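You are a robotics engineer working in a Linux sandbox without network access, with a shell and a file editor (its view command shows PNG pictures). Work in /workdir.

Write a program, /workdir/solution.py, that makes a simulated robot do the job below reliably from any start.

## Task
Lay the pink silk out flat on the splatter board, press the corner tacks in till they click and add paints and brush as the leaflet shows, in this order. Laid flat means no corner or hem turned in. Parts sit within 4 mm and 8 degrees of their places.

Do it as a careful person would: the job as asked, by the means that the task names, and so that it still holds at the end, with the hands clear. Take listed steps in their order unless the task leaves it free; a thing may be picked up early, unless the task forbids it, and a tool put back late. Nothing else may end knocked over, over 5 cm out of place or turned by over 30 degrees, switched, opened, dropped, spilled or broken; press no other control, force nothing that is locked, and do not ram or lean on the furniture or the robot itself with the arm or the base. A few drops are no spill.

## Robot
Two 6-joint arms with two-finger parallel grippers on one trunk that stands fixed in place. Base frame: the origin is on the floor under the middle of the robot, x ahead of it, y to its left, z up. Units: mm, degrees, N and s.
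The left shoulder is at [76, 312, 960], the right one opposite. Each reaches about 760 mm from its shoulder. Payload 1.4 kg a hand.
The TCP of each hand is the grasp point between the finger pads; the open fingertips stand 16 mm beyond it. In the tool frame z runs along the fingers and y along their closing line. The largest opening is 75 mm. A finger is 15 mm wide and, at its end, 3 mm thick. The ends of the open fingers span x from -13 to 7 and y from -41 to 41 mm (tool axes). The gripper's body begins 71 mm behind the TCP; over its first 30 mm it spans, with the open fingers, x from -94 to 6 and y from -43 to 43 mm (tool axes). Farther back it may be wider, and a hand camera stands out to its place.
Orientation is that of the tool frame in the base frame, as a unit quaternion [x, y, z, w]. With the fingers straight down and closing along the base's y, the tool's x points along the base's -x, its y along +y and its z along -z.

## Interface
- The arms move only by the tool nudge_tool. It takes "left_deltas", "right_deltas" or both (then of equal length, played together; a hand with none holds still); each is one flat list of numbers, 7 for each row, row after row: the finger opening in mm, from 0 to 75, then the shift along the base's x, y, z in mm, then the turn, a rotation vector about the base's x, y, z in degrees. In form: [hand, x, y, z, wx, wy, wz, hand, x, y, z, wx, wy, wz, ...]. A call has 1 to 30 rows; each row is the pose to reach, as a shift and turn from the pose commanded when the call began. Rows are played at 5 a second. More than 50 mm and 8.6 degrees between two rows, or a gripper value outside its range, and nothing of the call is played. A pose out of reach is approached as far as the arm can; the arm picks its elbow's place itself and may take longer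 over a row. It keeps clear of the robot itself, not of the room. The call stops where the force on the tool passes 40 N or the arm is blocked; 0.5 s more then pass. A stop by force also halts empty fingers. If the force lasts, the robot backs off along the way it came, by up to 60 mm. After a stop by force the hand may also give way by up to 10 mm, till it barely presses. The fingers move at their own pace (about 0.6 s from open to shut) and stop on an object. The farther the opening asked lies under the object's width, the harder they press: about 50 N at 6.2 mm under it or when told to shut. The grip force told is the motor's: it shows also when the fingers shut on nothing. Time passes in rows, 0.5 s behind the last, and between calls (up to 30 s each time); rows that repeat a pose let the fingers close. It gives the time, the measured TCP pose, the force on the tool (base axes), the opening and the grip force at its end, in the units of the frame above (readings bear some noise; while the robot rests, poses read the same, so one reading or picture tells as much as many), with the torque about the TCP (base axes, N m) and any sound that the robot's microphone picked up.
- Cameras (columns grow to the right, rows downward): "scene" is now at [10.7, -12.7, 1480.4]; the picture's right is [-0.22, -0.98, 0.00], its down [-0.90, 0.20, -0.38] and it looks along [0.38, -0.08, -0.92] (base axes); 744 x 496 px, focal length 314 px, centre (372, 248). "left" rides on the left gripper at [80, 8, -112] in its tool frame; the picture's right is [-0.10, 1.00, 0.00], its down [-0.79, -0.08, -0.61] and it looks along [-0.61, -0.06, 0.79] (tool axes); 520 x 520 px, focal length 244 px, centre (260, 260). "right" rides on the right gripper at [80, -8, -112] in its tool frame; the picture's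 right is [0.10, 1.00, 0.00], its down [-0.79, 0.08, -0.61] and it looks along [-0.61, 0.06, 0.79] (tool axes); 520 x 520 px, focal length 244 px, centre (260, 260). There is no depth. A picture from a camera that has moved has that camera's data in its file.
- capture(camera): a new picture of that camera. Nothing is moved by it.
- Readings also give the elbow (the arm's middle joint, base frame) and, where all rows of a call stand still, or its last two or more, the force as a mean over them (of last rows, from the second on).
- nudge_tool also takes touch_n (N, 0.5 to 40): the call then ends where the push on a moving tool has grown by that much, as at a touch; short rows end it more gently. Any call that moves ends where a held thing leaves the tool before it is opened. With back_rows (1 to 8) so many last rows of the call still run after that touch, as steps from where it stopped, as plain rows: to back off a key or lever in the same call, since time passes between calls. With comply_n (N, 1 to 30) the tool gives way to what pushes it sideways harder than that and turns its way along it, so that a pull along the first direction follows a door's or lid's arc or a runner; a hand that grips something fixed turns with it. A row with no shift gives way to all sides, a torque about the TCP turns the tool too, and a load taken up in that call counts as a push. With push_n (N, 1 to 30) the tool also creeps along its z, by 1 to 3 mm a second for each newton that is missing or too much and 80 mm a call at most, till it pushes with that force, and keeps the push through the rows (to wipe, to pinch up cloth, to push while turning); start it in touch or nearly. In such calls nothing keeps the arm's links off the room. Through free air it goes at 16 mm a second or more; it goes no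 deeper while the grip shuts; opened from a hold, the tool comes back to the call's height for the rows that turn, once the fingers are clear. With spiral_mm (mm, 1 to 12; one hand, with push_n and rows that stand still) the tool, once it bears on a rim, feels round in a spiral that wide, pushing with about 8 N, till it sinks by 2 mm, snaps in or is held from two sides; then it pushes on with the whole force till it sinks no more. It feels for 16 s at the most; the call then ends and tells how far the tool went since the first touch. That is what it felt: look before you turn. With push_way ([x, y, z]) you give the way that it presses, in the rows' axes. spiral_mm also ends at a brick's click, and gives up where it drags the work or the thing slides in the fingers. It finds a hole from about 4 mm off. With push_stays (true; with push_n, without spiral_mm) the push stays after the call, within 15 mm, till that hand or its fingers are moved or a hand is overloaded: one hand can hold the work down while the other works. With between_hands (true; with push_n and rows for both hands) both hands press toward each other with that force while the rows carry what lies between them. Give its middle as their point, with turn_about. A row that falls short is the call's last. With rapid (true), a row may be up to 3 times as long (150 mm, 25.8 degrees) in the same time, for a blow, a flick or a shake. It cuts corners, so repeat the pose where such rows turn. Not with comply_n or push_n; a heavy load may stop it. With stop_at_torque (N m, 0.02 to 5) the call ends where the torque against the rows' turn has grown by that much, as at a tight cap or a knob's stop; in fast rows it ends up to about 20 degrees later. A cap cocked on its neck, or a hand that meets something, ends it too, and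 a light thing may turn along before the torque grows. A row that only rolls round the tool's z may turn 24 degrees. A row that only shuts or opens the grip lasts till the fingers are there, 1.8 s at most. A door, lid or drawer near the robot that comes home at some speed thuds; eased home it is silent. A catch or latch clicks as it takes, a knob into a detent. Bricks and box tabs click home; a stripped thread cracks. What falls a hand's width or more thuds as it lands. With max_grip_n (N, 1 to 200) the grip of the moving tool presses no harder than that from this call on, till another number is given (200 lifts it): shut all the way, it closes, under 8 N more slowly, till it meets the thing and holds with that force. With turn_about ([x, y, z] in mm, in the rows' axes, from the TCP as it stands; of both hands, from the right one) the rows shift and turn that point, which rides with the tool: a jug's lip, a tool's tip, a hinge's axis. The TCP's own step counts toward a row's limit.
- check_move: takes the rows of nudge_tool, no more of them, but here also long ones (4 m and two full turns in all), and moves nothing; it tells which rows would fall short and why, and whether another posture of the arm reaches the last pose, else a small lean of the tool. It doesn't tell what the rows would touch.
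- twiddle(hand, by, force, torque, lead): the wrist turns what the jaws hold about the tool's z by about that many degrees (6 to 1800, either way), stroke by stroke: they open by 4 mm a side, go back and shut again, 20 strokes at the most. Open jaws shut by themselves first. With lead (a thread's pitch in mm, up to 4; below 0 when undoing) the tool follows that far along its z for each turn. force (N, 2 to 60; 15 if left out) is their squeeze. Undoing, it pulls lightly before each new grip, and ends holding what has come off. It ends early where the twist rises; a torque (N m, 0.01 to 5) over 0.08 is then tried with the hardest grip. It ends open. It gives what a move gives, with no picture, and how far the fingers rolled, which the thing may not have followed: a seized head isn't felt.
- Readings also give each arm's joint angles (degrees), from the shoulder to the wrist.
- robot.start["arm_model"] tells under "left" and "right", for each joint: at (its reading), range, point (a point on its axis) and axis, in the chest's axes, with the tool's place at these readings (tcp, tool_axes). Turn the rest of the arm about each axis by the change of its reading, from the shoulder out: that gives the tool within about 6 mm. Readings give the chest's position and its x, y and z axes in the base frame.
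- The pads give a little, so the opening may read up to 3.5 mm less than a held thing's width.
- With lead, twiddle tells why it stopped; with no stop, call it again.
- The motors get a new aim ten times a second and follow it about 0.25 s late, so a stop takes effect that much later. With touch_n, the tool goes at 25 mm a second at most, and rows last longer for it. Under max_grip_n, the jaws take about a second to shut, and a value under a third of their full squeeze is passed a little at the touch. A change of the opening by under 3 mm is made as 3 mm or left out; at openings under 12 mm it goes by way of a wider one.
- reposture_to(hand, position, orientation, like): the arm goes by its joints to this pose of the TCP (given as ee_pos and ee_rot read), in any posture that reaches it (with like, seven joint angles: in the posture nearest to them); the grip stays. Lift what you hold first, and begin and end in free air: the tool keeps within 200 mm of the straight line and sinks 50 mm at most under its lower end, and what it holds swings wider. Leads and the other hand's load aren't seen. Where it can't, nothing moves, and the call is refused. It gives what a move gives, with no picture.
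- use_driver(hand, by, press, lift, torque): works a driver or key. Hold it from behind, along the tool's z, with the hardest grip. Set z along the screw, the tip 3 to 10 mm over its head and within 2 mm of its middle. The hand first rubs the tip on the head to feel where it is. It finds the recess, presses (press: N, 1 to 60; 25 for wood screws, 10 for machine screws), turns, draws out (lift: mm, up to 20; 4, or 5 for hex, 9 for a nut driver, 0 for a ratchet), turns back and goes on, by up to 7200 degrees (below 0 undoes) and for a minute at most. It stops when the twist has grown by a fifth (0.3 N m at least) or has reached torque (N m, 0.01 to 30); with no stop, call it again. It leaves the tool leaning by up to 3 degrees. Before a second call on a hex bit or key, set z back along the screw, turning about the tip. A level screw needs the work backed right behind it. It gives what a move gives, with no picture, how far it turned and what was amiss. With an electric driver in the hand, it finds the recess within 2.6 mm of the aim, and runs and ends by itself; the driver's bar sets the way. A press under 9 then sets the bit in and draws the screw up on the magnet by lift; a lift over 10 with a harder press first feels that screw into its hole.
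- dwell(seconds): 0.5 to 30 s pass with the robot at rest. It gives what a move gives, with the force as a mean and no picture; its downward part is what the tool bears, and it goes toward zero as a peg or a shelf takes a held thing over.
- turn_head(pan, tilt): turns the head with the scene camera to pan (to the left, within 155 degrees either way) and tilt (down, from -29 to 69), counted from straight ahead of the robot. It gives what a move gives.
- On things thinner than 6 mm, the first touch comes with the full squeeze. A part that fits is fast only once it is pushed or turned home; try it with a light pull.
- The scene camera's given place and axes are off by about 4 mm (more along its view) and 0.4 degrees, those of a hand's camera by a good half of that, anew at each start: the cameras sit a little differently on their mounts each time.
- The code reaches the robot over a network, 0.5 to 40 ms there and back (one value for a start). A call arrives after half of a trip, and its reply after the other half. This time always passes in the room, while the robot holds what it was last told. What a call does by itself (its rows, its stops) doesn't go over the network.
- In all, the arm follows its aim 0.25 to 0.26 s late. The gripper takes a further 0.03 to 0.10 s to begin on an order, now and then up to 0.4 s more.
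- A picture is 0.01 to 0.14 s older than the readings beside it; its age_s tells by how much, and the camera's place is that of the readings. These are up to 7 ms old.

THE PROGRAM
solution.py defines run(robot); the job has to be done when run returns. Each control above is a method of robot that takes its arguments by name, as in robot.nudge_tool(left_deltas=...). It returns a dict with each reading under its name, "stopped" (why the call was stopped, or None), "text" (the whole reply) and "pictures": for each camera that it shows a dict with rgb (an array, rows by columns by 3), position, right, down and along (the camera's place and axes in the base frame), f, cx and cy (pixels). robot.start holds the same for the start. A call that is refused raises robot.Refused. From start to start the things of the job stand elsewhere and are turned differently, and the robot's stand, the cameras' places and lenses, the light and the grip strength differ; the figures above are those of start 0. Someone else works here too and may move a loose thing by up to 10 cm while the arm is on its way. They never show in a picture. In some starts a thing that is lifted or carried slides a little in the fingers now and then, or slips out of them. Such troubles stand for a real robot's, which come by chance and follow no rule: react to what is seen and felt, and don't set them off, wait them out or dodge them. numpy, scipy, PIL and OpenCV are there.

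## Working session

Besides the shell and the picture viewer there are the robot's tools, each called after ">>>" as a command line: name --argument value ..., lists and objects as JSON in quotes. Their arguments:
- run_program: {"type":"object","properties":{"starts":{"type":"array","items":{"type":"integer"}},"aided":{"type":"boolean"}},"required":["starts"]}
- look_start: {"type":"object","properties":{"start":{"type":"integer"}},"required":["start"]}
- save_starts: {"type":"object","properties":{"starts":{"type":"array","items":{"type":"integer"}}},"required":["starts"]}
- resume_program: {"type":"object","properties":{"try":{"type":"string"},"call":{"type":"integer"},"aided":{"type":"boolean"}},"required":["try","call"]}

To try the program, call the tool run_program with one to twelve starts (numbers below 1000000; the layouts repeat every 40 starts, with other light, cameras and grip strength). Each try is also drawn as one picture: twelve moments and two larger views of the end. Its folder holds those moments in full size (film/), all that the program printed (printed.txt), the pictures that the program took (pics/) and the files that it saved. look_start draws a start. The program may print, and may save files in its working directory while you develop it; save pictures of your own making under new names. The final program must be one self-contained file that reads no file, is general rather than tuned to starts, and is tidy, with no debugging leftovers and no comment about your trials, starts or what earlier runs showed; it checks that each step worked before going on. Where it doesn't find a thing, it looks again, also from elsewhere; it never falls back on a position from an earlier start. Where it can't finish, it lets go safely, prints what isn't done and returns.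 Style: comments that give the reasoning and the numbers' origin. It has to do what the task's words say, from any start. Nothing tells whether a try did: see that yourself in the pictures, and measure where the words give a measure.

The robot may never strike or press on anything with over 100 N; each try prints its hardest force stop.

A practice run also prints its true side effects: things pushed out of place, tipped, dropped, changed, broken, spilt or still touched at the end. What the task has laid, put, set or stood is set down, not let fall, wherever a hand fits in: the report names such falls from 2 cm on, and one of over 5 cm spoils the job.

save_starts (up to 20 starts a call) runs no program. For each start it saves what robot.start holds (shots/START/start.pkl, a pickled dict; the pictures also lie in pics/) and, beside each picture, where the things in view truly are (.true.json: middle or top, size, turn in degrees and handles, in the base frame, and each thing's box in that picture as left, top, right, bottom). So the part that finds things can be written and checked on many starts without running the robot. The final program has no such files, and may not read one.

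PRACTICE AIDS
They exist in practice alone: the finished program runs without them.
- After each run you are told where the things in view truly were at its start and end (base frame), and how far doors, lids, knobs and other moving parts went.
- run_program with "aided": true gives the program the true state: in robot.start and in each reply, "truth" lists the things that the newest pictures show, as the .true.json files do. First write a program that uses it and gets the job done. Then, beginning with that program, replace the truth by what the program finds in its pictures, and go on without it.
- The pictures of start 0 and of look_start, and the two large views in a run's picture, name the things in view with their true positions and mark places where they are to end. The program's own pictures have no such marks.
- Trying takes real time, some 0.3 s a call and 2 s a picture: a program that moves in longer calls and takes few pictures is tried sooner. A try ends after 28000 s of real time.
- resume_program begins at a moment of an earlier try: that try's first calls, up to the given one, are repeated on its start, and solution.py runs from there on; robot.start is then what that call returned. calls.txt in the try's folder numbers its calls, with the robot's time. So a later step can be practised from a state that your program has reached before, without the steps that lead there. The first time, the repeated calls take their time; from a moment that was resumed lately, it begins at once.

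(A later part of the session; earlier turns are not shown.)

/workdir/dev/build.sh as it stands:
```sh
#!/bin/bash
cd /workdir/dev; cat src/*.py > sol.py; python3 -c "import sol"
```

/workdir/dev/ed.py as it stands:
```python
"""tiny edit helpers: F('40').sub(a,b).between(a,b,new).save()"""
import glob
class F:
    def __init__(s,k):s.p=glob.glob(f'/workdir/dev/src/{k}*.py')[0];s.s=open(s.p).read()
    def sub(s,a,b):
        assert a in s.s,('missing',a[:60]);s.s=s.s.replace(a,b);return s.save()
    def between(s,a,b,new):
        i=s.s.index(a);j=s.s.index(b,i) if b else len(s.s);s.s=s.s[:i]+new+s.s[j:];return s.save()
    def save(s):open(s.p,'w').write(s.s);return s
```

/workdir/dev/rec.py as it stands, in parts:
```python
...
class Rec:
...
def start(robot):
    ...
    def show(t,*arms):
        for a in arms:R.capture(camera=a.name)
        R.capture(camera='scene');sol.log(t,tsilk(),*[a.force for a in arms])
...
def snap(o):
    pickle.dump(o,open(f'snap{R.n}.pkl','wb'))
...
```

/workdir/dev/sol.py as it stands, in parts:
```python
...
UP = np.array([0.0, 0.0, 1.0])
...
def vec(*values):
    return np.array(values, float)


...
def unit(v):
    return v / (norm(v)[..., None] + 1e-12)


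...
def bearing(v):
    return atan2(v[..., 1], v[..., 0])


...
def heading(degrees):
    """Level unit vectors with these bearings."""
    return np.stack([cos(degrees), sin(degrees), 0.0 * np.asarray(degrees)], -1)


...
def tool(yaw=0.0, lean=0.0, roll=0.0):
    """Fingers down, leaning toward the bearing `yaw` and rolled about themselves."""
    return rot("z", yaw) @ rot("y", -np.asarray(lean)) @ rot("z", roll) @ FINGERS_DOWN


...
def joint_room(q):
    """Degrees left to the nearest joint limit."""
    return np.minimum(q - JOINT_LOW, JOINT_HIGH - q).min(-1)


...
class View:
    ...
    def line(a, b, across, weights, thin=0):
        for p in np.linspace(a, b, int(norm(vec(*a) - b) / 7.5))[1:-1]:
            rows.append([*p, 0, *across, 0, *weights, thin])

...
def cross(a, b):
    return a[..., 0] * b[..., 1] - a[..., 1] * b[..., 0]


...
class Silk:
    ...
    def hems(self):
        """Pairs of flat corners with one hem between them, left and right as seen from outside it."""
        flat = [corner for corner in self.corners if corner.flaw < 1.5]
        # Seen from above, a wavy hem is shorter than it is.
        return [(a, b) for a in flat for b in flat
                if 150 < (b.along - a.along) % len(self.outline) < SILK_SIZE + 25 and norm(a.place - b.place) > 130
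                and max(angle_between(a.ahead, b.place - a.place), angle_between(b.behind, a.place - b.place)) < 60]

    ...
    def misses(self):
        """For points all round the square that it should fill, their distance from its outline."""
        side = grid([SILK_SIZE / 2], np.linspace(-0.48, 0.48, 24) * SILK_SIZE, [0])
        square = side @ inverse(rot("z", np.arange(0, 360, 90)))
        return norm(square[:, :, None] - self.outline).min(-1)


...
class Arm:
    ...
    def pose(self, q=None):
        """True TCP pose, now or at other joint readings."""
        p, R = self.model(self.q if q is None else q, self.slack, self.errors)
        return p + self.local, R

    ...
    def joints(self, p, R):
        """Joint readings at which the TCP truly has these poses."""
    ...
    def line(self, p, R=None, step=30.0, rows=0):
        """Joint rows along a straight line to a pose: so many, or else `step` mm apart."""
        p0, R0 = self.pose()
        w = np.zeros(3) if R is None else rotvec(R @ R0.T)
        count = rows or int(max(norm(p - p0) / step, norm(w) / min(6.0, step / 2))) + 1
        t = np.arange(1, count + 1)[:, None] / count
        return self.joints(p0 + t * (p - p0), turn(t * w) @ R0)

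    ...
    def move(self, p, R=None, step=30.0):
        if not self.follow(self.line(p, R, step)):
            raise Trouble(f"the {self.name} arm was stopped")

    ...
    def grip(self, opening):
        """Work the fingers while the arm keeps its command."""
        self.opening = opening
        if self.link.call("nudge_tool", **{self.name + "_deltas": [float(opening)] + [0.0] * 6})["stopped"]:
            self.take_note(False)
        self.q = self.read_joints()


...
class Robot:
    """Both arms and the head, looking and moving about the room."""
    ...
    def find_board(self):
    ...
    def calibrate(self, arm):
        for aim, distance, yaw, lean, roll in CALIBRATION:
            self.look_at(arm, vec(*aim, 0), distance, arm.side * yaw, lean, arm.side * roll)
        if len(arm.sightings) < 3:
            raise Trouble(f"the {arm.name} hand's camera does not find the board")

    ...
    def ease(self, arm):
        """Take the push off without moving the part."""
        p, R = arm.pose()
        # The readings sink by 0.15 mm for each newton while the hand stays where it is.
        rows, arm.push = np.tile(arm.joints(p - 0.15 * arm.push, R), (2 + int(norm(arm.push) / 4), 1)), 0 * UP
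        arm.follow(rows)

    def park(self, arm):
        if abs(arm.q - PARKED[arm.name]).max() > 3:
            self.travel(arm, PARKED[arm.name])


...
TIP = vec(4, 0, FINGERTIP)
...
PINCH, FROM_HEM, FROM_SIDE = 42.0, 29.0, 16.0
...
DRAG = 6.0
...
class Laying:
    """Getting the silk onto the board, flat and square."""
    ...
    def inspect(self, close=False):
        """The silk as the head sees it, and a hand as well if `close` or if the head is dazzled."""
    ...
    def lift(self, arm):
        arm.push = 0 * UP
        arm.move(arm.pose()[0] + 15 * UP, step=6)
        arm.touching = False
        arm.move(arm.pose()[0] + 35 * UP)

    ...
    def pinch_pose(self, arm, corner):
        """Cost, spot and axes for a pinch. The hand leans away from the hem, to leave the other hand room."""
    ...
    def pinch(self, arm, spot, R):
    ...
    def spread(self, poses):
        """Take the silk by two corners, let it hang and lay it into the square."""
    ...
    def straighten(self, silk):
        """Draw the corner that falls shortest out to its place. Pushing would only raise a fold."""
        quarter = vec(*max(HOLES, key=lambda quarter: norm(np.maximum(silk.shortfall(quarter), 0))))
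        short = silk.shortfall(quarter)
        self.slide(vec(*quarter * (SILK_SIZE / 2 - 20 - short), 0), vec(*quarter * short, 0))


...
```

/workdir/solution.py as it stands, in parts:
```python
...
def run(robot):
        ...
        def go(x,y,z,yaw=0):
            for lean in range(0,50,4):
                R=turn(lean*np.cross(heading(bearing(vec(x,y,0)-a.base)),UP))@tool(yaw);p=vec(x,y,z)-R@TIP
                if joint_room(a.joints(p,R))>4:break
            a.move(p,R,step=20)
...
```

```bash
cd /workdir; cat dev/src/50_room.py dev/src/70_assembly.py; cat dev/t_silk.py dev/pic.py
```

```text
# ---------------------------------------------------------------- the room

# Joint angles at which an arm waits: drawn in, high, and swung out of the head camera's way.
PARKED = {"left": vec(55, 0, 100, 75, 0, 0), "right": vec(-55, 0, 100, 75, 0, 0)}
# From this far up a hand comes down on a part; it clears the 40 mm pots, and the camera sees the whole part.
HOVER = 50.0
# The fingers open this much wider than what they take.
GAPE = 19.0
# The leaflet stands 265 mm high on the table.
LEAFLET_TOP = 250.0
# The middle of what the hand leaves free in its camera's picture, in tool axes.
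CLEAR_SIGHT = unit(vec(-0.25, 0, 1))
# What setting a part down and taking it again costs, on the scale of Room.costs, where an easy pose has 2.
REGRIP = 6.0
# The joint limits and the balls that stand for the hand have this margin (degrees, mm); plans keep a little more.
MARGIN, SPARE = 3.0, 0.5
# How far each part sinks into its seat before it bears on it. A tack then goes 1 mm more as it clicks.
SEAT_DEPTH = {TACK: 10.5, POT: 10.0, BRUSH: 25.0}


def joint_line(a, b):
    """Rows from a to b in joint space, eased at both ends and short enough for nudge_tool with friction added."""
    p, R = forward(np.linspace(a, b, 21))
    count = int(20 * max(norm(np.diff(p, axis=0)).max() / 38, norm(rotvec(R[1:] @ inverse(R[:-1]))).max() / 6.3)) + 1
    return a + np.outer(np.r_[np.arange(0.5, count), count] / count, b - a)


def grasps(part):
    """Ways to hold the part, as its poses in the tool frame, each with a cost.

    Leaning forward is cheaper than back, as the part then shows in front of the camera.
    """
    for height, depth, _, leans, cost in part.shape.holds:
        for lean in leans:
            axis = -vec(sin(lean), 0, cos(lean))
            yield part.at(depth * UP - height * axis, axis), cost + abs(lean - 10) / 40 + (lean < 0)


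def holding(held, place, spins):
    """Hand poses, spun about the part's axis, that put the held part in this place."""
    R = frame_about(place.axis) @ rot("z", spins) @ frame_about(held.axis).T
    return place.foot - R @ held.foot, R


def nearest_hold(held, place, R):
    """Of those poses, the one that is turned least from R."""
    axis = R @ held.axis
    R = turn(unit(np.cross(axis, place.axis)) * angle_between(axis, place.axis)) @ R
    return place.foot - R @ held.foot, R


def away(R):
    """As near to straight up as open fingers can leave a part without brushing it."""
    return unit(UP - R[..., :, 1] * R[..., 2:, 1])


class Room:
    """What stands where, and how the arms get about among it."""

    def __init__(self, arms):
        self.arms = arms
        middle, axes = sum(arm.base for arm in arms) / 2, arms[0].axes
        # The plate that both arms stand on, as the head's and the hands' cameras show it.
        self.plate = Solid(middle + axes @ (-60, 0, -130), (160, 428, 40), axes)
        self.fixtures = [Solid((0, 0, TABLE - 500), (2000, 2000, 500)),
                         Solid((0, (STRIP_END - BOARD_HALF) / 2, -50), (BOARD_HALF, (STRIP_END + BOARD_HALF) / 2, 50))]
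        self.holder = Solid(HOLDER - HOLDER_HALF * UP, [HOLDER_HALF] * 3)
        self.block, self.rest, self.loose, self.placed = [], [], [], []
        self.bare = self.to_leaflet = None

    def chart(self, views):
        """Find the bare table, the leaflet and the tack block."""
        likeness, seen = WORK_AREA.layers(views, "table")
        on_table = WORK_AREA.points[..., 2] == TABLE
        bare = (blur((likeness * seen).max(0), 1) > 0.5) & on_table
        self.bare = WORK_AREA.depth(bare)
        # Behind the board, whatever hides a patch of table wider than two pots counts as the leaflet.
        hidden = grow(shrink(~bare & (WORK_AREA.points[..., 0] > BOARD_HALF + 15), 13), 14)
        leaflet = np.any(blobs(hidden, 1500) + [~on_table & bare], 0)
        self.to_leaflet = cv2.distanceTransform(np.uint8(~leaflet), cv2.DIST_L2, 5).clip(0, 200) * WORK_AREA.step
        wood = shrink((WORK_AREA.votes(views, "wood", 18) > 0.4) & on_table, 2)
        for patch in blobs(wood, 400)[:1]:
            corners = WORK_AREA.place(cv2.boxPoints(cv2.minAreaRect(np.float32(pixels_of(grow(patch, 2))))))
            sides = np.diff(corners[:3, :2], axis=0)
            self.block = [Solid((*corners.mean(0)[:2], TABLE), (*norm(sides) / 2, 18), rot("z", bearing(sides[0])))]

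    def note_rest(self, brush):
        """A brush that lies well off the table is on its rest, whose notches hold it 33 and 117 mm from its end."""
        if not self.rest and brush.centre[2] > ground(brush.centre) + 10:
            axes = rot("z", bearing(brush.axis))
            self.rest = [Solid((*(brush.foot + along * brush.axis)[:2], TABLE), half, axes)
                         for along, half in ((33, (6, 15, 15)), (117, (6, 15, 15)), (75, (50, 16, 4)))]

    def other(self, arm):
        return self.arms[arm is self.arms[0]]

    def mask(self, view, own=None):
        """Mark what the robot itself hides in this view."""
        uv = np.dstack(np.indices(view.free.shape)[::-1])
        top = self.plate.corners()[:, 2].max()
        hidden = (self.plate.distance(view.on_level(uv, top)) < 6) & (view.p[2] > top)
        rays = np.float32(view.rays(uv))
        for arm in self.arms:
            if arm is not own:
                (centres,), radii = arm.balls(arm.q[None], arm.width)
                for offset, radius in zip(np.float32(centres - view.p), radii + 2):
                    hidden |= rays @ offset > np.sqrt(max(offset @ offset - radius ** 2, 0))
        view.free[hidden] = 0

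    def clearance(self, arm, q, opening, ignore=None, held=None, alone=False):
        """At n joint readings: mm left to the table and board, and mm left to everything else.

        With `alone`, the other arm is left out, as it will make way.
        """
        centres, radii = arm.balls(q, opening)
        if held:
            p, R = arm.pose(q)
            along = held.foot + np.outer(np.linspace(0.1, 0.9, 7) * held.shape.length, held.axis)
            centres = np.concatenate([centres, p[:, None] + along @ inverse(R)], 1)
            radii = np.r_[radii, [held.shape.radius] * len(along)]
        below = np.min([(solid.distance(centres) - radii).min(1) for solid in self.fixtures], 0)
        pixels = np.clip(WORK_AREA.pixel(centres), 0, vec(*self.to_leaflet.shape[::-1]) - 1)
        gaps = [np.maximum(sample(self.to_leaflet, pixels), centres[..., 2] - LEAFLET_TOP)]
        middle = centres.mean((0, 1))
        extent = norm(centres - middle).max() + 100
        parts = [part.solid() for part in self.loose + self.placed if part is not ignore]
        gaps += [solid.distance(centres) for solid in [self.plate, self.holder] + self.block + self.rest + parts
                 if solid.distance(middle) < extent]
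        other = self.other(arm)
        (others,), sizes = other.balls(other.q[None], other.width)
        # Every fourth ball of its fingers is enough with 15 mm added.
        gaps += [norm(centres - centre) - size - 15 for k, (centre, size) in enumerate(zip(others, sizes))
                 if not alone and (size > 20 or k % 4 == 0) and norm(centre - middle) < extent]
        return below, (np.min(gaps, 0) - radii).min(1)

    def route(self, arm, goal, ignore=None):
        """Joint rows to the goal: straight if that is clear, else by the shortest detour that is."""
        def vias(q):
            p, R = arm.pose(q)
            drawn_in = np.r_[q[0], PARKED[arm.name][1:5], q[5]]
            shifted = arm.joints(p + np.array([(0, 0, 50), (0, 0, 120), (70, 0, 40), (-70, 0, 40)]), R[None])
            return [q, *shifted[joint_room(shifted) > 0], *(q + share * (drawn_in - q) for share in (0.25, 0.5, 1))]

        def gap(path):
            return np.min(self.clearance(arm, path, max(arm.width, arm.opening), ignore, arm.held))

        # Moving fast, the hand strays by up to 10 mm; where an end of the way is tighter, that has to do.
        enough, best = min(18.0, gap(np.array([arm.q, goal])) - 2), (-np.inf, None)
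        ways = [np.array([arm.q, a, b, goal]) for a in vias(arm.q) for b in vias(goal)]
        for way in sorted(ways, key=lambda way: norm(np.diff(way, axis=0)).sum()):
            path = np.vstack([joint_line(a, b) for a, b in zip(way, way[1:]) if norm(a - b) > 0] + [goal])
            best = max(best, (gap(path), path), key=lambda entry: entry[0])
            if best[0] >= enough:
                break
        if best[0] < min(enough, 5):
            raise Trouble(f"no clear way for the {arm.name} arm")
        return best[1]

    def costs(self, arm, p, R, opening, ignore=None, spare=SPARE):
        """How awkward each hand pose is, with the way down to it; infinite if it can't be had."""
        q = arm.joints(p + away(R) * vec(0, HOVER / 2, HOVER)[:, None, None], R)
        room = joint_room(q).min(0) - spare
        cost, fits = np.full(len(p), np.inf), room > 0
        if fits.any():
            q = q[:, fits]
            gaps = self.clearance(arm, q.reshape(-1, 6), opening, ignore, alone=True)
            below, beside = np.reshape(gaps, (2, 3, -1)).min(1) - spare
            twist = (q[0, :, 4] / 60) ** 2 + (q[0, :, 5] / 110) ** 2
            cost[fits] = np.where((below > 0) & (beside > 0),
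                                  12 / (room[fits] + 2) + 6 / (abs(below) + 2) + 30 / (abs(beside) + 1) + twist, np.inf)
        return cost

    def best_pose(self, arm, held, place, ignore=None, ask=False):
        """The least awkward hand pose that has the held part in this place: cost, position, axes.

        With `ask` the hand is about to go there. The part never sits quite as planned, so it may use up the margins.
        """
        p, R = holding(held, place, np.arange(0, 360, 5 if ask else 10))
        cost = self.costs(arm, p, R, held.girth + GAPE, ignore)
        if ask:
            cost = np.minimum(cost, 100 + self.costs(arm, p, R, held.girth + GAPE, ignore, -MARGIN))
        # The robot keeps farther from its own plate than it need, so it has the last word.
        while ask and cost.min() < np.inf and not arm.allowed(p[cost.argmin()], R[cost.argmin()]):
            cost[cost.argmin()] = np.inf
        return cost.min(), p[cost.argmin()], R[cost.argmin()]

    def stopovers(self, part, arm):
        """Places where this arm could set the part down on its way, to change hands or grip."""
        spots = WORK_AREA.points[::4, ::4].reshape(-1, 3)
        # With its fingers straight down, a hand reaches the table from about 200 to 490 mm off its arm's base.
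        spots = spots[abs(norm((spots - arm.base)[:, :2]) - 345) < 145]

        def roomiest(axis, count):
            place = part.resting(0 * UP, axis, TABLE)
            along = np.linspace(-0.5, 0.5, 9)
            points = spots[:, None] + np.outer(along * part.shape.length, axis)
            free = np.min([sample(self.bare, WORK_AREA.pixel(points))] +
                          [other.solid().distance(points + 20 * UP) for other in self.loose], 0) - part.shape.radius
            # Its middle needs room for the fingers, its ends only for themselves.
            free = np.where(free.min(1) > 5, (free + 60 * abs(along)).min(1), 0)
            for _ in range(count):
                if free.max() > 12:
                    spot = spots[free.argmax()]
                    free[norm(spots - spot) < 70] = 0
                    yield place.at(place.foot + (*spot[:2], 0), axis)

        if part.shape is POT:
            return list(roomiest(UP, 8))
        if part.shape is BRUSH:
            return [place for way in range(0, 360, 30) for place in roomiest(heading(way), 2)]
        # A tack stands safely in an empty hole. One that has fallen over may first have to be
        # raised to 55 degrees, from where it tips back onto its pin.
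        holes = [part.at(hole - SEAT_DEPTH[TACK] * UP) for hole in HOLES.values()
                 if all(norm(hole - other.centre) > 45 for other in self.loose + self.placed)]
        return holes + [place for way in range(0, 360, 60) if part.axis[2] < 0.5
                        for place in roomiest(sin(55) * heading(way) + cos(55) * UP, 3)]

    def plan(self, part, goal):
        """The least awkward way to get the part to the goal: its cost, and part, arm, grasp and end of its first leg."""
        arms, holds, handy = zip(*[(arm, held, cost / 2) for arm in self.arms for held, cost in grasps(part)])

        def rate(place, so_far, lift=0.0):
            place = place.at(place.foot + lift * UP, place.axis)
            return np.array([cost + self.best_pose(arm, held, place, part)[0] if cost < np.inf else cost
                             for arm, held, cost in zip(arms, holds, so_far)])

        take, put = rate(part, handy), rate(goal, handy)
        options = [(take + put, goal)]
        for stop in self.stopovers(part, arms[take.argmin()]) if (take + put).min() > 3 * REGRIP else []:
            # Leaning fingers meet the table just before the thin brush does, which is near enough to let it go.
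            first = rate(stop, take, 2.5 * (part.shape is BRUSH))
            if first.min() < np.inf:
                # Where the goal is still out of reach from there, a further stopover may lead on.
                options.append((first + REGRIP + min(rate(stop, put).min(), 200), stop))
        costs, place = min(options, key=lambda option: option[0].min())
        return costs.min(), part, arms[costs.argmin()], holds[costs.argmin()], place

    def viewpoints(self, arm, aim, distance, yaw=0, lean=10, roll=0):
        """Joint angles from which the hand's camera sees the aim; first those about as far off and turned as wished."""
        toward = bearing(aim - arm.base)
        choices = grid(np.arange(-90, 91, 15) + toward, np.arange(-10, 76, 8), np.arange(-60, 61, 30) + roll,
                       (0, 80, 160))
        R, farther = tool(*choices.T[:3]), choices[:, 3]
        q = arm.joints(aim - apply(R, arm.mount + np.outer(distance + farther, CLEAR_SIGHT)), R)
        cost = norm(rotvec(R @ tool(toward + yaw, lean, roll).T)) + 100 / (abs(joint_room(q)) + 1) + farther / 6
        q = q[np.argsort(cost)]
        q = q[joint_room(q) > 2][:600]
        # Looking needs no tight spots, and the robot's own guard wants up to 45 mm.
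        return q[np.min(self.clearance(arm, q, WIDE_OPEN), 0) > 45] if len(q) else q


# ------------------------------------------------- tacks, paints and brush

# Places that between them show the table beside the wooden strip, and others for the rest of the work area.
SURVEY = ((-130, 290), (-120, 450), (30, 450), (180, 370), (40, 300))
WIDER_SURVEY = ((-100, 140), (80, 120), (0, -120))
# Newtons on a tack, step by step, so that it gets no more than it needs; push fits take up to about 25.
PRESSES = (8, 12, 15, 18, 21, 24, 27, 30)


class Assembly:
    """Finding the small parts and putting them in their seats."""

    def __init__(self, robot):
        self.robot, self.room = robot, robot.room
        self.surveys = 0

    def survey(self, wider=False):
        """Look over the table, each time from other sides, and note all loose parts."""
        robot, room = self.robot, self.room
        twist = (0, 30, -30)[self.surveys % 3]
        self.surveys += 1
        for arm in robot.arms:
            robot.park(arm)
        views = [robot.overview()]
        for aim in WIDER_SURVEY * wider:
            views += robot.look_at(robot.right, vec(*aim, 0), 280, twist, 10, twist)
        robot.park(robot.right)
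        for aim in SURVEY:
            views += robot.look_at(robot.left, vec(*aim, TABLE), 260, twist, 5, twist)
        room.chart(views)
        kinds = [(TACK, "teal"), (BRUSH, "white")] + [(POT, colour) for colour in WELLS]
        found = [part for shape, colour in kinds for part in find_parts(views, shape, colour)]
        room.loose = [part for part in found if all(norm(part.centre - done.centre) > 25 for done in room.placed)]
        for part in room.loose:
            log("found", part)
            if part.shape is BRUSH:
                room.note_rest(part)

    def check_grip(self, arm):
        # The pads give, so the opening reads up to 3.5 mm under the part's width.
        if not -5.5 < arm.width - arm.held.girth < 4:
            raise Trouble(f"the {arm.held.name} is not properly in the fingers")

    def pick(self, arm, part, held):
        robot, room = self.robot, self.room
        robot.park(room.other(arm))
        p, R = self.pose_for(arm, held, part)
        arm.opening = held.girth + GAPE
        robot.travel(arm, arm.joints(p + HOVER * away(R), R))
        # Two looks on the way down: the part may have been moved, and the last millimetre counts.
        for height, within in ((HOVER, 3), (22, 1)):
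            arm.settle(p + height * away(R), R, within)
            seen = part.fit([robot.look(arm)], (8, 8, 1), 2)
            log("before pick", seen, seen.foot - part.foot)
            if seen.quality < PLAIN:
                raise Trouble(f"the {part.name} is no longer where it was")
            part.foot, part.axis = seen.foot, seen.axis
            p, R = nearest_hold(held, part, R)
        room.loose.remove(part)
        arm.move(p, R, step=8)
        arm.settle(p, R, 1)
        arm.grip(0)
        log("gripped", arm.width, arm.pose()[0] - p, part)
        arm.held = part.seen_from(*arm.pose())
        self.check_grip(arm)
        arm.move(p + 25 * UP, R, step=8)
        arm.move(p + HOVER * away(R), R)
        self.check_grip(arm)

    def pose_for(self, arm, held, place):
        cost, p, R = self.room.best_pose(arm, held, place, ignore=place, ask=True)
        if cost == np.inf:
            raise Trouble(f"the {arm.name} hand has no room to handle the {held.name}")
        return p, R

    def sight_held(self, arm, goal, watcher):
        """Measure how the part sits in the fingers. Its own hand's camera can't tell depth; the watcher's can."""
        self.check_grip(arm)
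        views = [self.robot.look(hand) for hand in (arm, watcher) if hand]
        if goal.shape is POT:
            for view in views:
                # The ring has the pot's colour and would pass for its outline.
                view.hide(WELLS[goal.colour] + RING * heading(np.arange(0, 360, 15)), 1)
        guess = arm.held.moved(*arm.pose())
        fits = [guess.fit(views, 1.5, 2, (4, 3, 2)), guess.fit(views, 8, 15, (14, 10, 6, 3, 2))]
        # It counts as having slid only if that explains the pictures much better.
        seen = fits[int(fits[1].quality > fits[0].quality + 0.12)]
        log("held", *fits, arm.width)
        if seen.quality > PLAIN:
            arm.held = seen.seen_from(*arm.pose())

    def lower(self, arm, goal, depth):
        """Let the part down into a seat of this depth. False if it is held up on the way."""
        p, R = nearest_hold(arm.held, goal, arm.pose()[1])
        for height in (7, 3):
            arm.move(p + (depth + height) * UP, R, step=3)
        arm.settle(vec(*p[:2], arm.pose()[0][2] - 0.5), R, 1.5)
        arm.touching = True
        # The arm gives about 1 mm to the newton, so stages of 8 mm press on a rim only lightly.
        for height in np.linspace(depth, 0, int(depth / 8) + 2)[1:]:
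            arm.push = -2 * UP
            arm.move(p + height * UP, R, step=3)
            for radius in (2, 3.5, 0):
                lag = arm.pose()[0][2] - p[2] - height
                if lag < 3:
                    break
                if not radius:
                    return False
                # Friction can hold it on the seat's bevel; stirring lets it slide in.
                log("stir", height, lag, arm.held.moved(*arm.pose()))
                circle = heading(np.arange(0, 721, 45)) * radius * np.minimum(np.hanning(17) * 3, 1)[:, None]
                arm.push = -4 * UP
                arm.follow(arm.joints(p + (height + lag - 3) * UP + circle, R))
                arm.move(p + height * UP, R, step=3)
        log("down", arm.pose()[0] - p, arm.force, arm.held.moved(*arm.pose()))
        return True

    def place(self, arm, goal):
        """Carry the held part to a seat or a stopover and set it down there, still holding it."""
        robot, room = self.robot, self.room
        mouth = HOLDER[2] if norm((goal.foot - HOLDER)[:2]) < 5 else ground(goal.foot)
        depth = max(mouth - goal.foot[2], 0)
        above = goal.at(goal.foot + depth * UP, goal.axis)
        p, R = nearest_hold(arm.held, above, self.pose_for(arm, arm.held, goal)[1])
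        robot.travel(arm, arm.joints(p + (HOVER - depth) * UP, R))
        self.check_grip(arm)
        watcher = room.other(arm)
        if not robot.look_at(watcher, above.foot + 25 * UP, 240, 0, 45):
            watcher = None
        self.sight_held(arm, goal, watcher)
        for _ in range(4):
            p, R = nearest_hold(arm.held, above, R)
            arm.move(p + 12 * UP, R, step=10)
            arm.touching = False
            self.sight_held(arm, goal, watcher)
            p, R = nearest_hold(arm.held, above, R)
            arm.move(p + 5 * UP, R, step=4)
            arm.settle(p + 2 * UP, R)
            if self.lower(arm, goal, depth):
                return
            arm.push = 0 * UP
        arm.move(p + 12 * UP, R, step=10)
        raise Trouble(f"the {goal.name} does not go into its seat")

    def press_home(self, arm):
        """Press the held tack, harder and harder, until it clicks."""
        (x, y, _), R = arm.pose()
        clicks = arm.link.clicks
        for force in PRESSES:
            arm.push = -force * UP
            whole = arm.follow(np.tile(arm.joints(vec(x, y, arm.pose()[0][2] - 1), R), (3, 1)))
            if arm.link.clicks > clicks or not whole:
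                break
        log("pressed", force, arm.force, arm.link.clicks > clicks, arm.held.moved(*arm.pose()))
        return arm.link.clicks > clicks

    def release(self, arm):
        self.robot.ease(arm)
        p, R = arm.pose()
        arm.grip(arm.held.girth + GAPE)
        # The fingers slip off a standing brush sideways, and off anything else upward.
        out = -R[:, 2] if arm.held.shape is BRUSH else away(R)
        arm.held = None
        arm.move(p + 25 * out, R, step=10)
        arm.touching = False
        arm.move(p + HOVER * out, R)

    def bring(self, shape, colour, seat):
        """One go at getting such a part into this seat, by way of stopovers if need be."""
        room = self.room
        goal = Part(shape, colour, seat - SEAT_DEPTH[shape] * UP)
        parts = [part for part in room.loose if part.name == goal.name]
        if not parts:
            raise Trouble(f"no loose {goal.name} is to be seen")
        for _ in range(4):
            cost, part, arm, held, place = min((room.plan(part, goal) for part in parts), key=lambda plan: plan[0])
            log("plan", cost, arm.name, atan2(-held.axis[0], -held.axis[2]), part, place.centre, place.axis)
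            if cost == np.inf:
                break
            self.pick(arm, part, held)
            self.place(arm, place)
            clicked = place is not goal or shape is not TACK or self.press_home(arm)
            self.release(arm)
            seen = place.fit_at_rest([self.robot.look(arm)], 3, (5, 3, 2))
            log("released", seen)
            if place is goal:
                room.placed.append(goal)
                return
            parts = [seen]
            room.loose += parts
        raise Trouble(f"no hand can take the {goal.name} to its place")


import sys;sys.path.insert(0,'/workdir/dev')
import rec,sol,cv2
from sol import *
def pic(views,s,box=((-200,200),(-200,200)),k=1,text=''):
    v=views[-1];im=np.uint8(sample(np.float32(v.rgb),v.project(SILK_AREA.points)));im=cv2.resize(im,None,fx=k,fy=k)
    P=lambda p:tuple(np.round((SILK_AREA.pixel(p)+.5)*k-.5).astype(int))
    if s:
        for p in s.outline[::3]:cv2.circle(im,P(p),0,(0,0,0))
        for c in s.corners:
            col=(0,160,0) if c.flaw<1 else (255,0,0)
            cv2.line(im,P(c.place),P(c.place+40*c.ahead),col);cv2.line(im,P(c.place),P(c.place+20*c.behind),col)
    a=np.maximum(P(vec(box[0][0],box[1][0])),0);b=P(vec(box[0][1],box[1][1]));im=im[a[1]:b[1],a[0]:b[0]][::-1,::-1].copy()
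    cv2.putText(im,text+' '+' '.join(f'{c.flaw:.1f}' for c in (s.corners if s else [])),(2,10),0,.38,(0,0,255));return im
if __name__=='__main__':
    ims=[];E=[]
    for k,v in rec.scenes():
        try:s=Silk([v])
        except Trouble:s=None
        ims.append(pic([v],s,((-180,80),(-430,-130)),.65,str(k)))
        E.append([min(norm(c.place[:2]-t) for c in s.corners) if s and s.corners else 99 for t in((-103,-188),(-107,-401))])
    print(np.array(E).T.round().astype(int));rec.sheet('a',ims,8)
#!/usr/bin/env python3
"""pic.py out run cols scale n[:x0,y0,x1,y1] ... : pictures by call number (hand ones turned upright); n may be a-b; 'S:crop' sets the scene crop; 'only=cam'"""
import sys,cv2,numpy as np,glob
sys.path.insert(0,'/workdir/dev');import rec
out,run,cols,sc=sys.argv[1],sys.argv[2],int(sys.argv[3]),float(sys.argv[4])
def load(run):return {r[0]:r[3]['pictures'] for r in rec.load(glob.glob(f'/workdir/runs/{run}')[0]+'/replies.pkl') if r[1]=='capture'}
P=load(run);ims=[];S=(290,140,550,400);only=None
for a in sys.argv[5:]:
    if a.startswith('run='):P=load(a[4:]);continue
    if a.startswith('only='):only=a[5:];continue
    n,*c=a.split(':');c=tuple(map(int,c[0].split(','))) if c else None
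    if n=='S':S=c;continue
    ns=[int(n)] if '-' not in n else range(int(n.split('-')[0]),int(n.split('-')[1])+1)
    for n in ns:
        if n not in P:continue
        (cam,p),=P[n].items();im=np.asarray(p['rgb'])[...,::-1];k=sc
        if only and cam not in only:continue
        if cam=='scene':cc=c or S;k=sc*(1 if c else 520/(S[2]-S[0]))
        else:im=im[::-1,::-1];cc=c
        if cc:im=im[cc[1]:cc[3],cc[0]:cc[2]]
        im=cv2.resize(im,None,fx=k,fy=k,interpolation=cv2.INTER_CUBIC if k>1 else cv2.INTER_AREA)
        cv2.putText(im,f'{n}{cam[0]}',(3,12),0,.45,(0,0,255),1);ims.append(im)
h=max(i.shape[0] for i in ims);w=max(i.shape[1] for i in ims)
m=np.zeros(((len(ims)+cols-1)//cols*h,cols*w,3),np.uint8)
for k,i in enumerate(ims): m[k//cols*h:k//cols*h+i.shape[0],k%cols*w:k%cols*w+i.shape[1]]=i
cv2.imwrite('/workdir/v/'+out+'.png',m)
```

```bash
cd /workdir; dev/o '019*' 220 20; ls runs/019_start5 runs/019_start5/pics | head -60
```

```text
== 019_start145
[32 58s] silk (-105,-400 27 f0.1) (-103,-189 -121 f0.2) (61,-356 103 f2.2) (29,-378 45 f3.8) hems1 T[[-11 -239 -20] [2 -368 -20] [-107 -400 -20] [-103 -188 -18]] 0.43 top35
[38 65s] pressing [-0.8 -1.5 2.8] [-0.2 1.2 6.4]
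[39 71s] widths [2.1]
[41 73s] go(*spot[:2],75,w);go(-50,140,75,w);show('mid');go(-45,120,55,w);go(-25,60,10,w)
 line 14, in go
 a.move(p,R,step=20)
 line 1089, in move
 if not self.follow(self.line(p, R, step)):
 line 1085, in follow
 raise Trouble(f"out of the {self.name} arm's reach")
sol.Trouble: out of the right arm's reach

== 019_start5
[33 57s] silk (-105,-397 29 f0.1) (-104,-190 -117 f0.4) (57,-362 103 f1.9) (28,-381 44 f3.1) hems1 T[[-11 -239 -20] [2 -368 -20] [-107 -400 -20] [-103 -188 -18]] 0.43 top35
[37 67s] 2.6
[40 72s] mid T[[-12 121 78] [28 12 92] [-65 -31 0] [-80 110 12]] 0.26 top123
[44 77s] e "solution.py", line 23, in run
 a.grip(75);L.lift(a)
 line 1500, in lift
 arm.move(arm.pose()[0] + 35 * UP)
 line 1089, in move
 if not self.follow(self.line(p, R, step)):
 line 1085, in follow
 raise Trouble(f"out of the {self.name} arm's reach")
sol.Trouble: out of the right arm's reach

runs/019_start5:
calls.txt
film
film.png
out.txt
pics
printed.txt
replies.pkl
solution.py
views.pkl

runs/019_start5/pics:
000_left.json
000_left.png
000_right.json
000_right.png
000_scene.json
000_scene.png
005_scene.json
005_scene.png
006_scene.json
006_scene.png
009_left.json
009_left.png
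011_left.json
011_left.png
013_left.json
013_left.png
016_left.json
016_left.png
018_left.json
018_left.png
021_left.json
021_left.png
026_right.json
026_right.png
029_right.json
029_right.png
031_right.json
031_right.png
034_right.json
034_right.png
036_right.json
036_right.png
039_right.json
039_right.png
041_scene.json
041_scene.png
043_right.json
043_right.png
050_scene.json
050_scene.png
```

View /workdir/runs/019_start5/film.png

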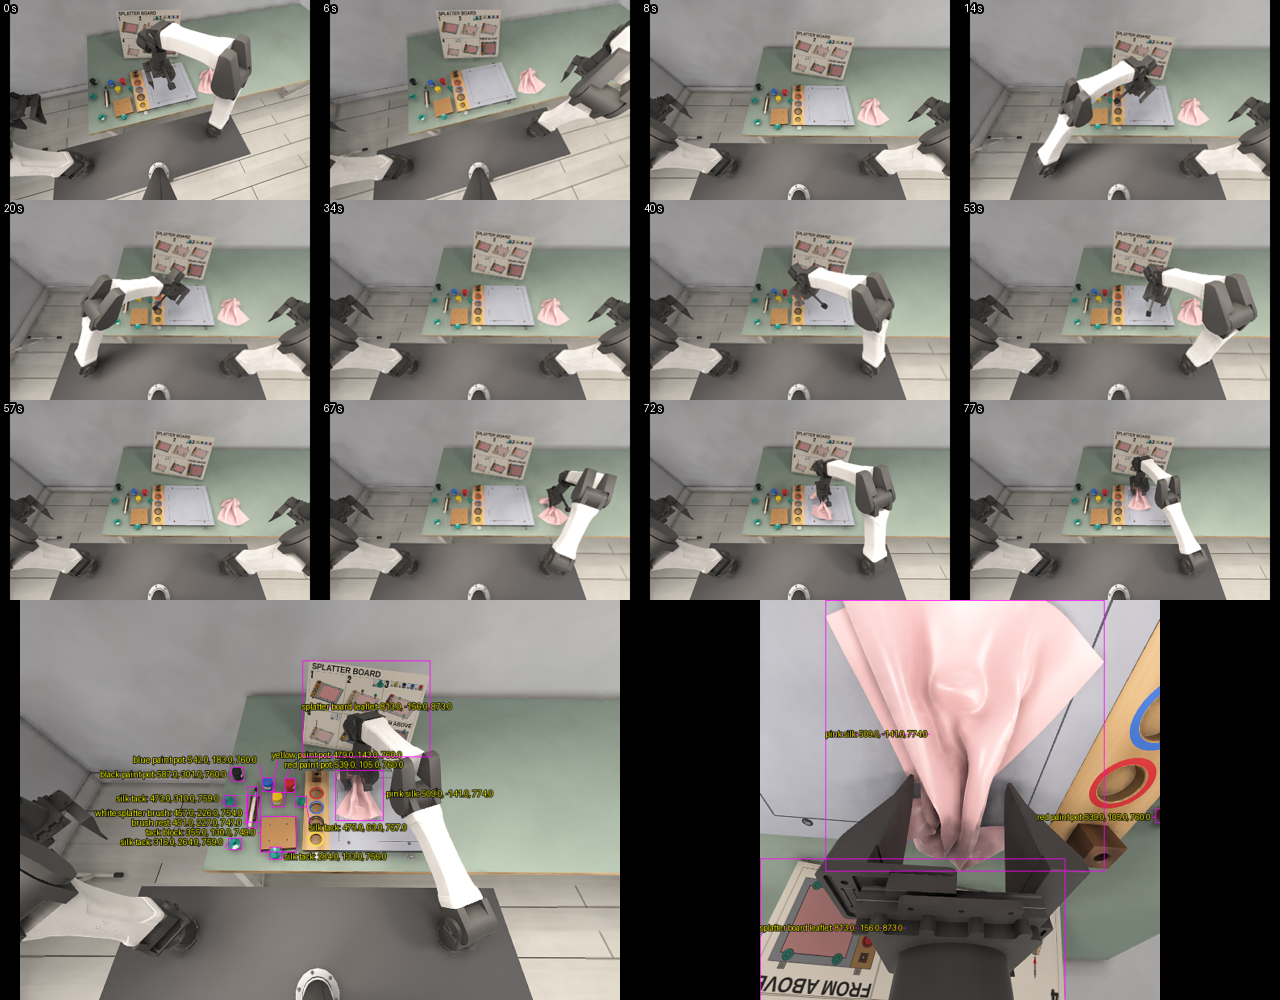

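View /workdir/start0/pics/000_scene.png

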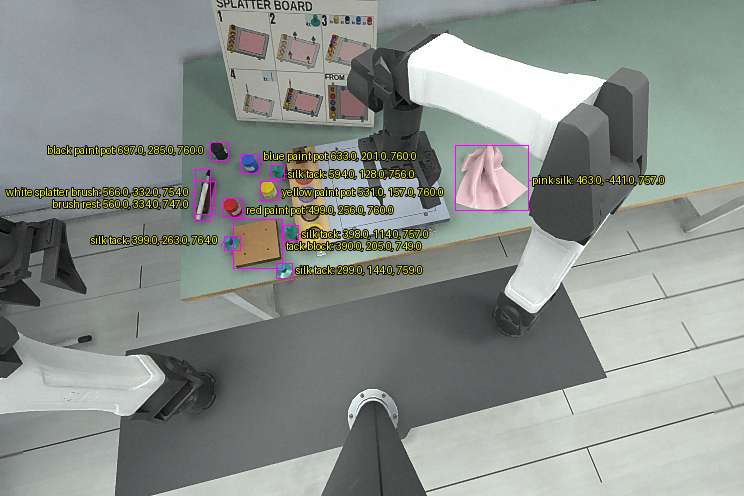

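```bash
cd /workdir/dev; python3 - <<'E'
from ed import F
F('60').sub('''        arm.move(arm.pose()[0] + 35 * UP)
''','''        # Drawing back a little as it rises keeps a stretched arm within its reach.
        arm.move(arm.pose()[0] + 35 * UP + 12 * heading(bearing(arm.base - arm.pose()[0])))
''')
s=open('../solution.py').read()
s=s.replace("for lean in range(0,50,4):","for lean in range(0,70,4):").replace("if joint_room(a.joints(p,R))>4:break","if joint_room(a.line(p,R)[-3:]).min()>14 and joint_room(a.line(p,R)).min()>3:break")
s=s.replace("            a.move(p,R,step=20)\n","            log('lean',lean);a.move(p,R,step=20)\n")
open('../solution.py','w').write(s)
E
./build.sh
```

```text
(no output)
```

>>> run_program --starts '[5,145]' --aided true

```text
start 5: the program ran to its end; ended at 83 s after 47 calls; force stops 0; side effects: none; picture: runs/020_start5/film.png
truly, at the start (base frame, mm): pink silk middle [413.0, -491.0, 757.0], its own corners [[439.0, -429.0, 740.0], [452.0, -558.0, 740.0], [343.0, -590.0, 740.0], [347.0, -378.0, 742.0]], 43% lying open; splatter board top [450.0, -190.0, 760.0], turned -90.0 degrees; red paint pot middle [539.0, 105.0, 760.0], turned 68.0 degrees; blue paint pot middle [542.0, 183.0, 760.0], turned -172.0 degrees; black paint pot middle [587.0, 301.0, 760.0], turned 81.0 degrees; yellow paint pot middle [479.0, 143.0, 760.0], turned -12.0 degrees; white splatter brush middle [457.0, 226.0, 754.0], turned -90.0 degrees; silk tack middle [284.0, 133.0, 756.0], turned -101.0 degrees; silk tack middle [475.0, 63.0, 757.0], turned 150.0 degrees; silk tack middle [316.0, 264.0, 759.0], turned 102.0 degrees; silk tack middle [473.0, 310.0, 759.0], turned 11.0 degrees; tack block middle [355.0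, 130.0, 749.0], turned -86.0 degrees; brush rest middle [451.0, 227.0, 747.0], turned -90.0 degrees
truly, at the end (base frame, mm): pink silk middle [508.0, -142.0, 775.0], its own corners [[570.0, -73.0, 760.0], [558.0, -218.0, 787.0], [405.0, -183.0, 760.0], [426.0, -57.0, 762.0]], 32% lying open; splatter board top [450.0, -190.0, 760.0], turned -90.0 degrees; red paint pot middle [539.0, 105.0, 760.0], turned 68.0 degrees; blue paint pot middle [542.0, 183.0, 760.0], turned -172.0 degrees; black paint pot middle [587.0, 301.0, 760.0], turned 81.0 degrees; yellow paint pot middle [479.0, 143.0, 760.0], turned -12.0 degrees; white splatter brush middle [457.0, 226.0, 754.0], turned -90.0 degrees; silk tack middle [284.0, 133.0, 756.0], turned -101.0 degrees; silk tack middle [475.0, 63.0, 757.0], turned 150.0 degrees; silk tack middle [316.0, 264.0, 759.0], turned 102.0 degrees; silk tack middle [473.0, 310.0, 759.0], turned 11.0 degrees; brush rest middle [451.0, 227.0, 747.0], turned -90.0 degrees

start 145: the program ran to its end; ended at 74 s after 41 calls; force stops 0; side effects: silk square is still touched; picture: runs/020_start145/film.png
truly, at the start (base frame, mm): pink silk middle [463.0, -291.0, 757.0], its own corners [[489.0, -229.0, 740.0], [502.0, -358.0, 740.0], [393.0, -390.0, 740.0], [397.0, -178.0, 742.0]], 43% lying open; splatter board top [500.0, 10.0, 760.0], turned -90.0 degrees; red paint pot middle [663.0, 401.0, 760.0], turned -70.0 degrees; blue paint pot middle [404.0, 519.0, 760.0], turned -36.0 degrees; black paint pot middle [324.0, 490.0, 760.0], turned 162.0 degrees; yellow paint pot middle [643.0, 284.0, 760.0], turned 1.0 degrees; white splatter brush middle [459.0, 461.0, 754.0], turned -92.0 degrees; silk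 tack middle [566.0, 285.0, 756.0], turned 162.0 degrees; silk tack middle [373.0, 263.0, 757.0], turned -149.0 degrees; silk tack middle [364.0, 337.0, 764.0], turned 96.0 degrees; silk tack middle [508.0, 354.0, 759.0], turned -129.0 degrees; tack block middle [389.0, 368.0, 749.0], turned -84.0 degrees; brush rest middle [453.0, 462.0, 747.0], turned -92.0 degrees
truly, at the end (base frame, mm): pink silk middle [459.0, -281.0, 781.0], its own corners [[555.0, -210.0, 740.0], [533.0, -337.0, 743.0], [351.0, -342.0, 740.0], [386.0, -205.0, 865.0]], 38% lying open; splatter board top [500.0, 10.0, 760.0], turned -90.0 degrees; red paint pot middle [663.0, 401.0, 760.0], turned -70.0 degrees; blue paint pot middle [404.0, 519.0, 760.0], turned -36.0 degrees; black paint pot middle [324.0, 490.0, 760.0], turned 162.0 degrees; yellow paint pot middle [643.0, 284.0, 760.0], turned 1.0 degrees; white splatter brush middle [459.0, 461.0, 754.0], turned -92.0 degrees; silk tack middle [566.0, 285.0, 756.0], turned 162.0 degrees; silk tack middle [373.0, 263.0, 757.0], turned -149.0 degrees; silk tack middle [364.0, 337.0, 764.0], turned 96.0 degrees; silk tack middle [508.0, 354.0, 759.0], turned -129.0 degrees; tack block middle [389.0, 368.0, 749.0], turned -84.0 degrees; brush rest middle [453.0, 462.0, 747.0], turned -92.0 degrees
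```

```bash
cd /workdir; dev/o '020*' 240 60
```

```text
== 020_start145
[32 58s] silk (-105,-401 28 f0.1) (-103,-189 -121 f0.2) (62,-356 103 f2.3) (29,-378 45 f3.9) hems1 T[[-11 -239 -20] [2 -368 -20] [-107 -400 -20] [-103 -188 -18]] 0.43 top35
[38 66s] pressing [0. -0.4 2.9] [-1.5 -0.8 9.3]
[39 72s] widths [4.2]
[40 73s] lean 0
[41 74s] lean 68
[41 74s] ,w);show('mid');go(-45,120,55,w);go(-25,60,10,w)
 line 14, in go
 log('lean',lean);a.move(p,R,step=20)
 line 1089, in move
 if not self.follow(self.line(p, R, step)):
 line 1085, in follow
 raise Trouble(f"out of the {self.name} arm's reach")
sol.Trouble: out of the right arm's reach

== 020_start5
[33 57s] silk (-105,-396 29 f0.1) (-104,-190 -117 f0.4) (57,-362 103 f1.9) (28,-381 44 f3.2) hems1 T[[-11 -239 -20] [2 -368 -20] [-107 -400 -20] [-103 -188 -18]] 0.43 top35
[37 67s] 2.8
[37 67s] lean 0
[38 68s] lean 0
[40 73s] mid T[[4 121 68] [15 5 102] [-72 -9 0] [-79 105 10]] 0.25 top123
[40 73s] lean 0
[41 73s] lean 4
[47 83s] silk (-25,132 -116 f0.5) (-28,-6 14 f1.6) (120,112 -102 f1.6) (192,58 128 f3.3) hems0 T[[120 117 0] [108 -28 27] [-45 7 0] [-24 133 2]] 0.32 top52
[47 83s] []
[47 83s] Traceback (most recent call last):
 line 27, in run
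 h=min(H,key=lambda h:h[0][0]+h[1][0]);assert h[0][0]+h[1][0]<np.inf
ValueError: min() iterable argument is empty
```

```bash
cd /workdir; dev/pic.py a 020_start5 3 0.8 S:300,200,460,360 33-47
```

```text
(no output)
```

View /workdir/v/a.png

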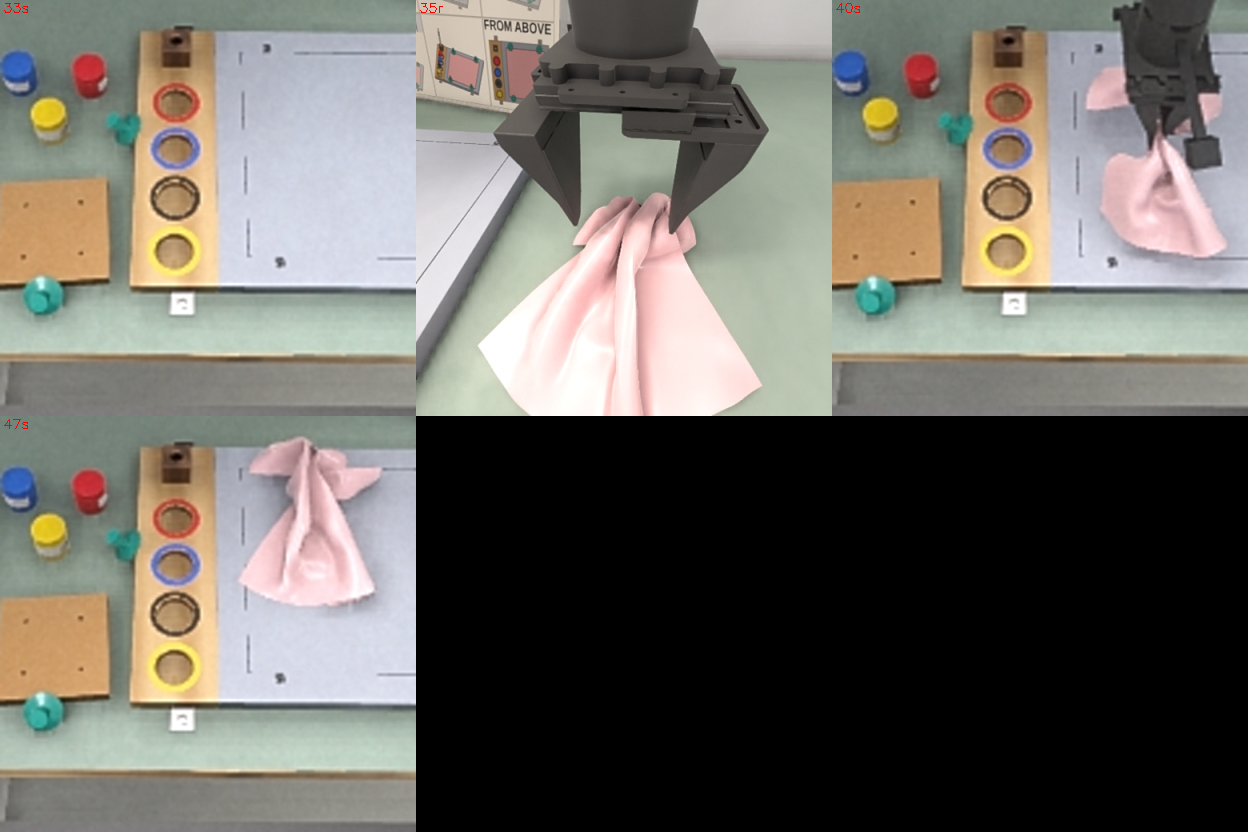

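```bash
cd /workdir; cat > solution.py <<'E'
import sys,os,pickle,traceback; sys.path.insert(0,'/workdir/dev')
import rec,sol
from sol import *
def run(robot):
    robot=rec.start(robot);log=sol.log;show=sol.show;V=robot.k//40%4
    try:
        r=Robot(robot);r.find_board();r.calibrate(r.left);r.park(r.left);r.calibrate(r.right);L=Laying(r);a=r.right
        s=L.inspect();c,d=min(s.hems(),key=lambda h:h[0].flaw+h[1].flaw)
        def go(x,y,z,yaw=90,step=20):
            for lean in range(0,70,4):
                R=tool(yaw,lean);p=vec(x,y,z)-R@TIP
                if joint_room(a.line(p,R)[-3:]).min()>12 and joint_room(a.line(p,R)).min()>3:break
            log('lean',lean);a.move(p,R,step=step)
        S=(16,45,80,45)[V];z=(45,45,60,90)[V]
        along=unit(c.ahead+np.cross(c.behind,UP));log(bearing(along))
        spot=c.place+S*along+FROM_HEM*np.cross(UP,along);w=bearing(-along)
        L.pinch(a,spot,tool(w,0))
        go(*spot[:2],z,w);go(-45,135-S,z);show('mid',a);go(-45,125-S,6,step=8)
        a.touching,a.push=True,-DRAG*UP;go(-45,125-S,1,step=3)
        a.grip(PINCH);show('open',a);r.ease(a);L.lift(a)
        s=L.inspect()
        H=[[L.pinch_pose(arm,c) for arm,c in zip(r.arms,h)] for h in s.hems()]
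        log([[p[0] for p in h] for h in H])
        h=min(H,key=lambda h:h[0][0]+h[1][0]);assert h[0][0]+h[1][0]<np.inf
        rec.snap(L);L.spread(h)
        for k in range(7):
            s=L.inspect(k==0)
            if s.misses.max()<2.5 or s.misses.mean()>25:break
            L.straighten(s)
        L.inspect(True)
    except Exception: log(traceback.format_exc()[-300:])
E
```

```text
(no output)
```

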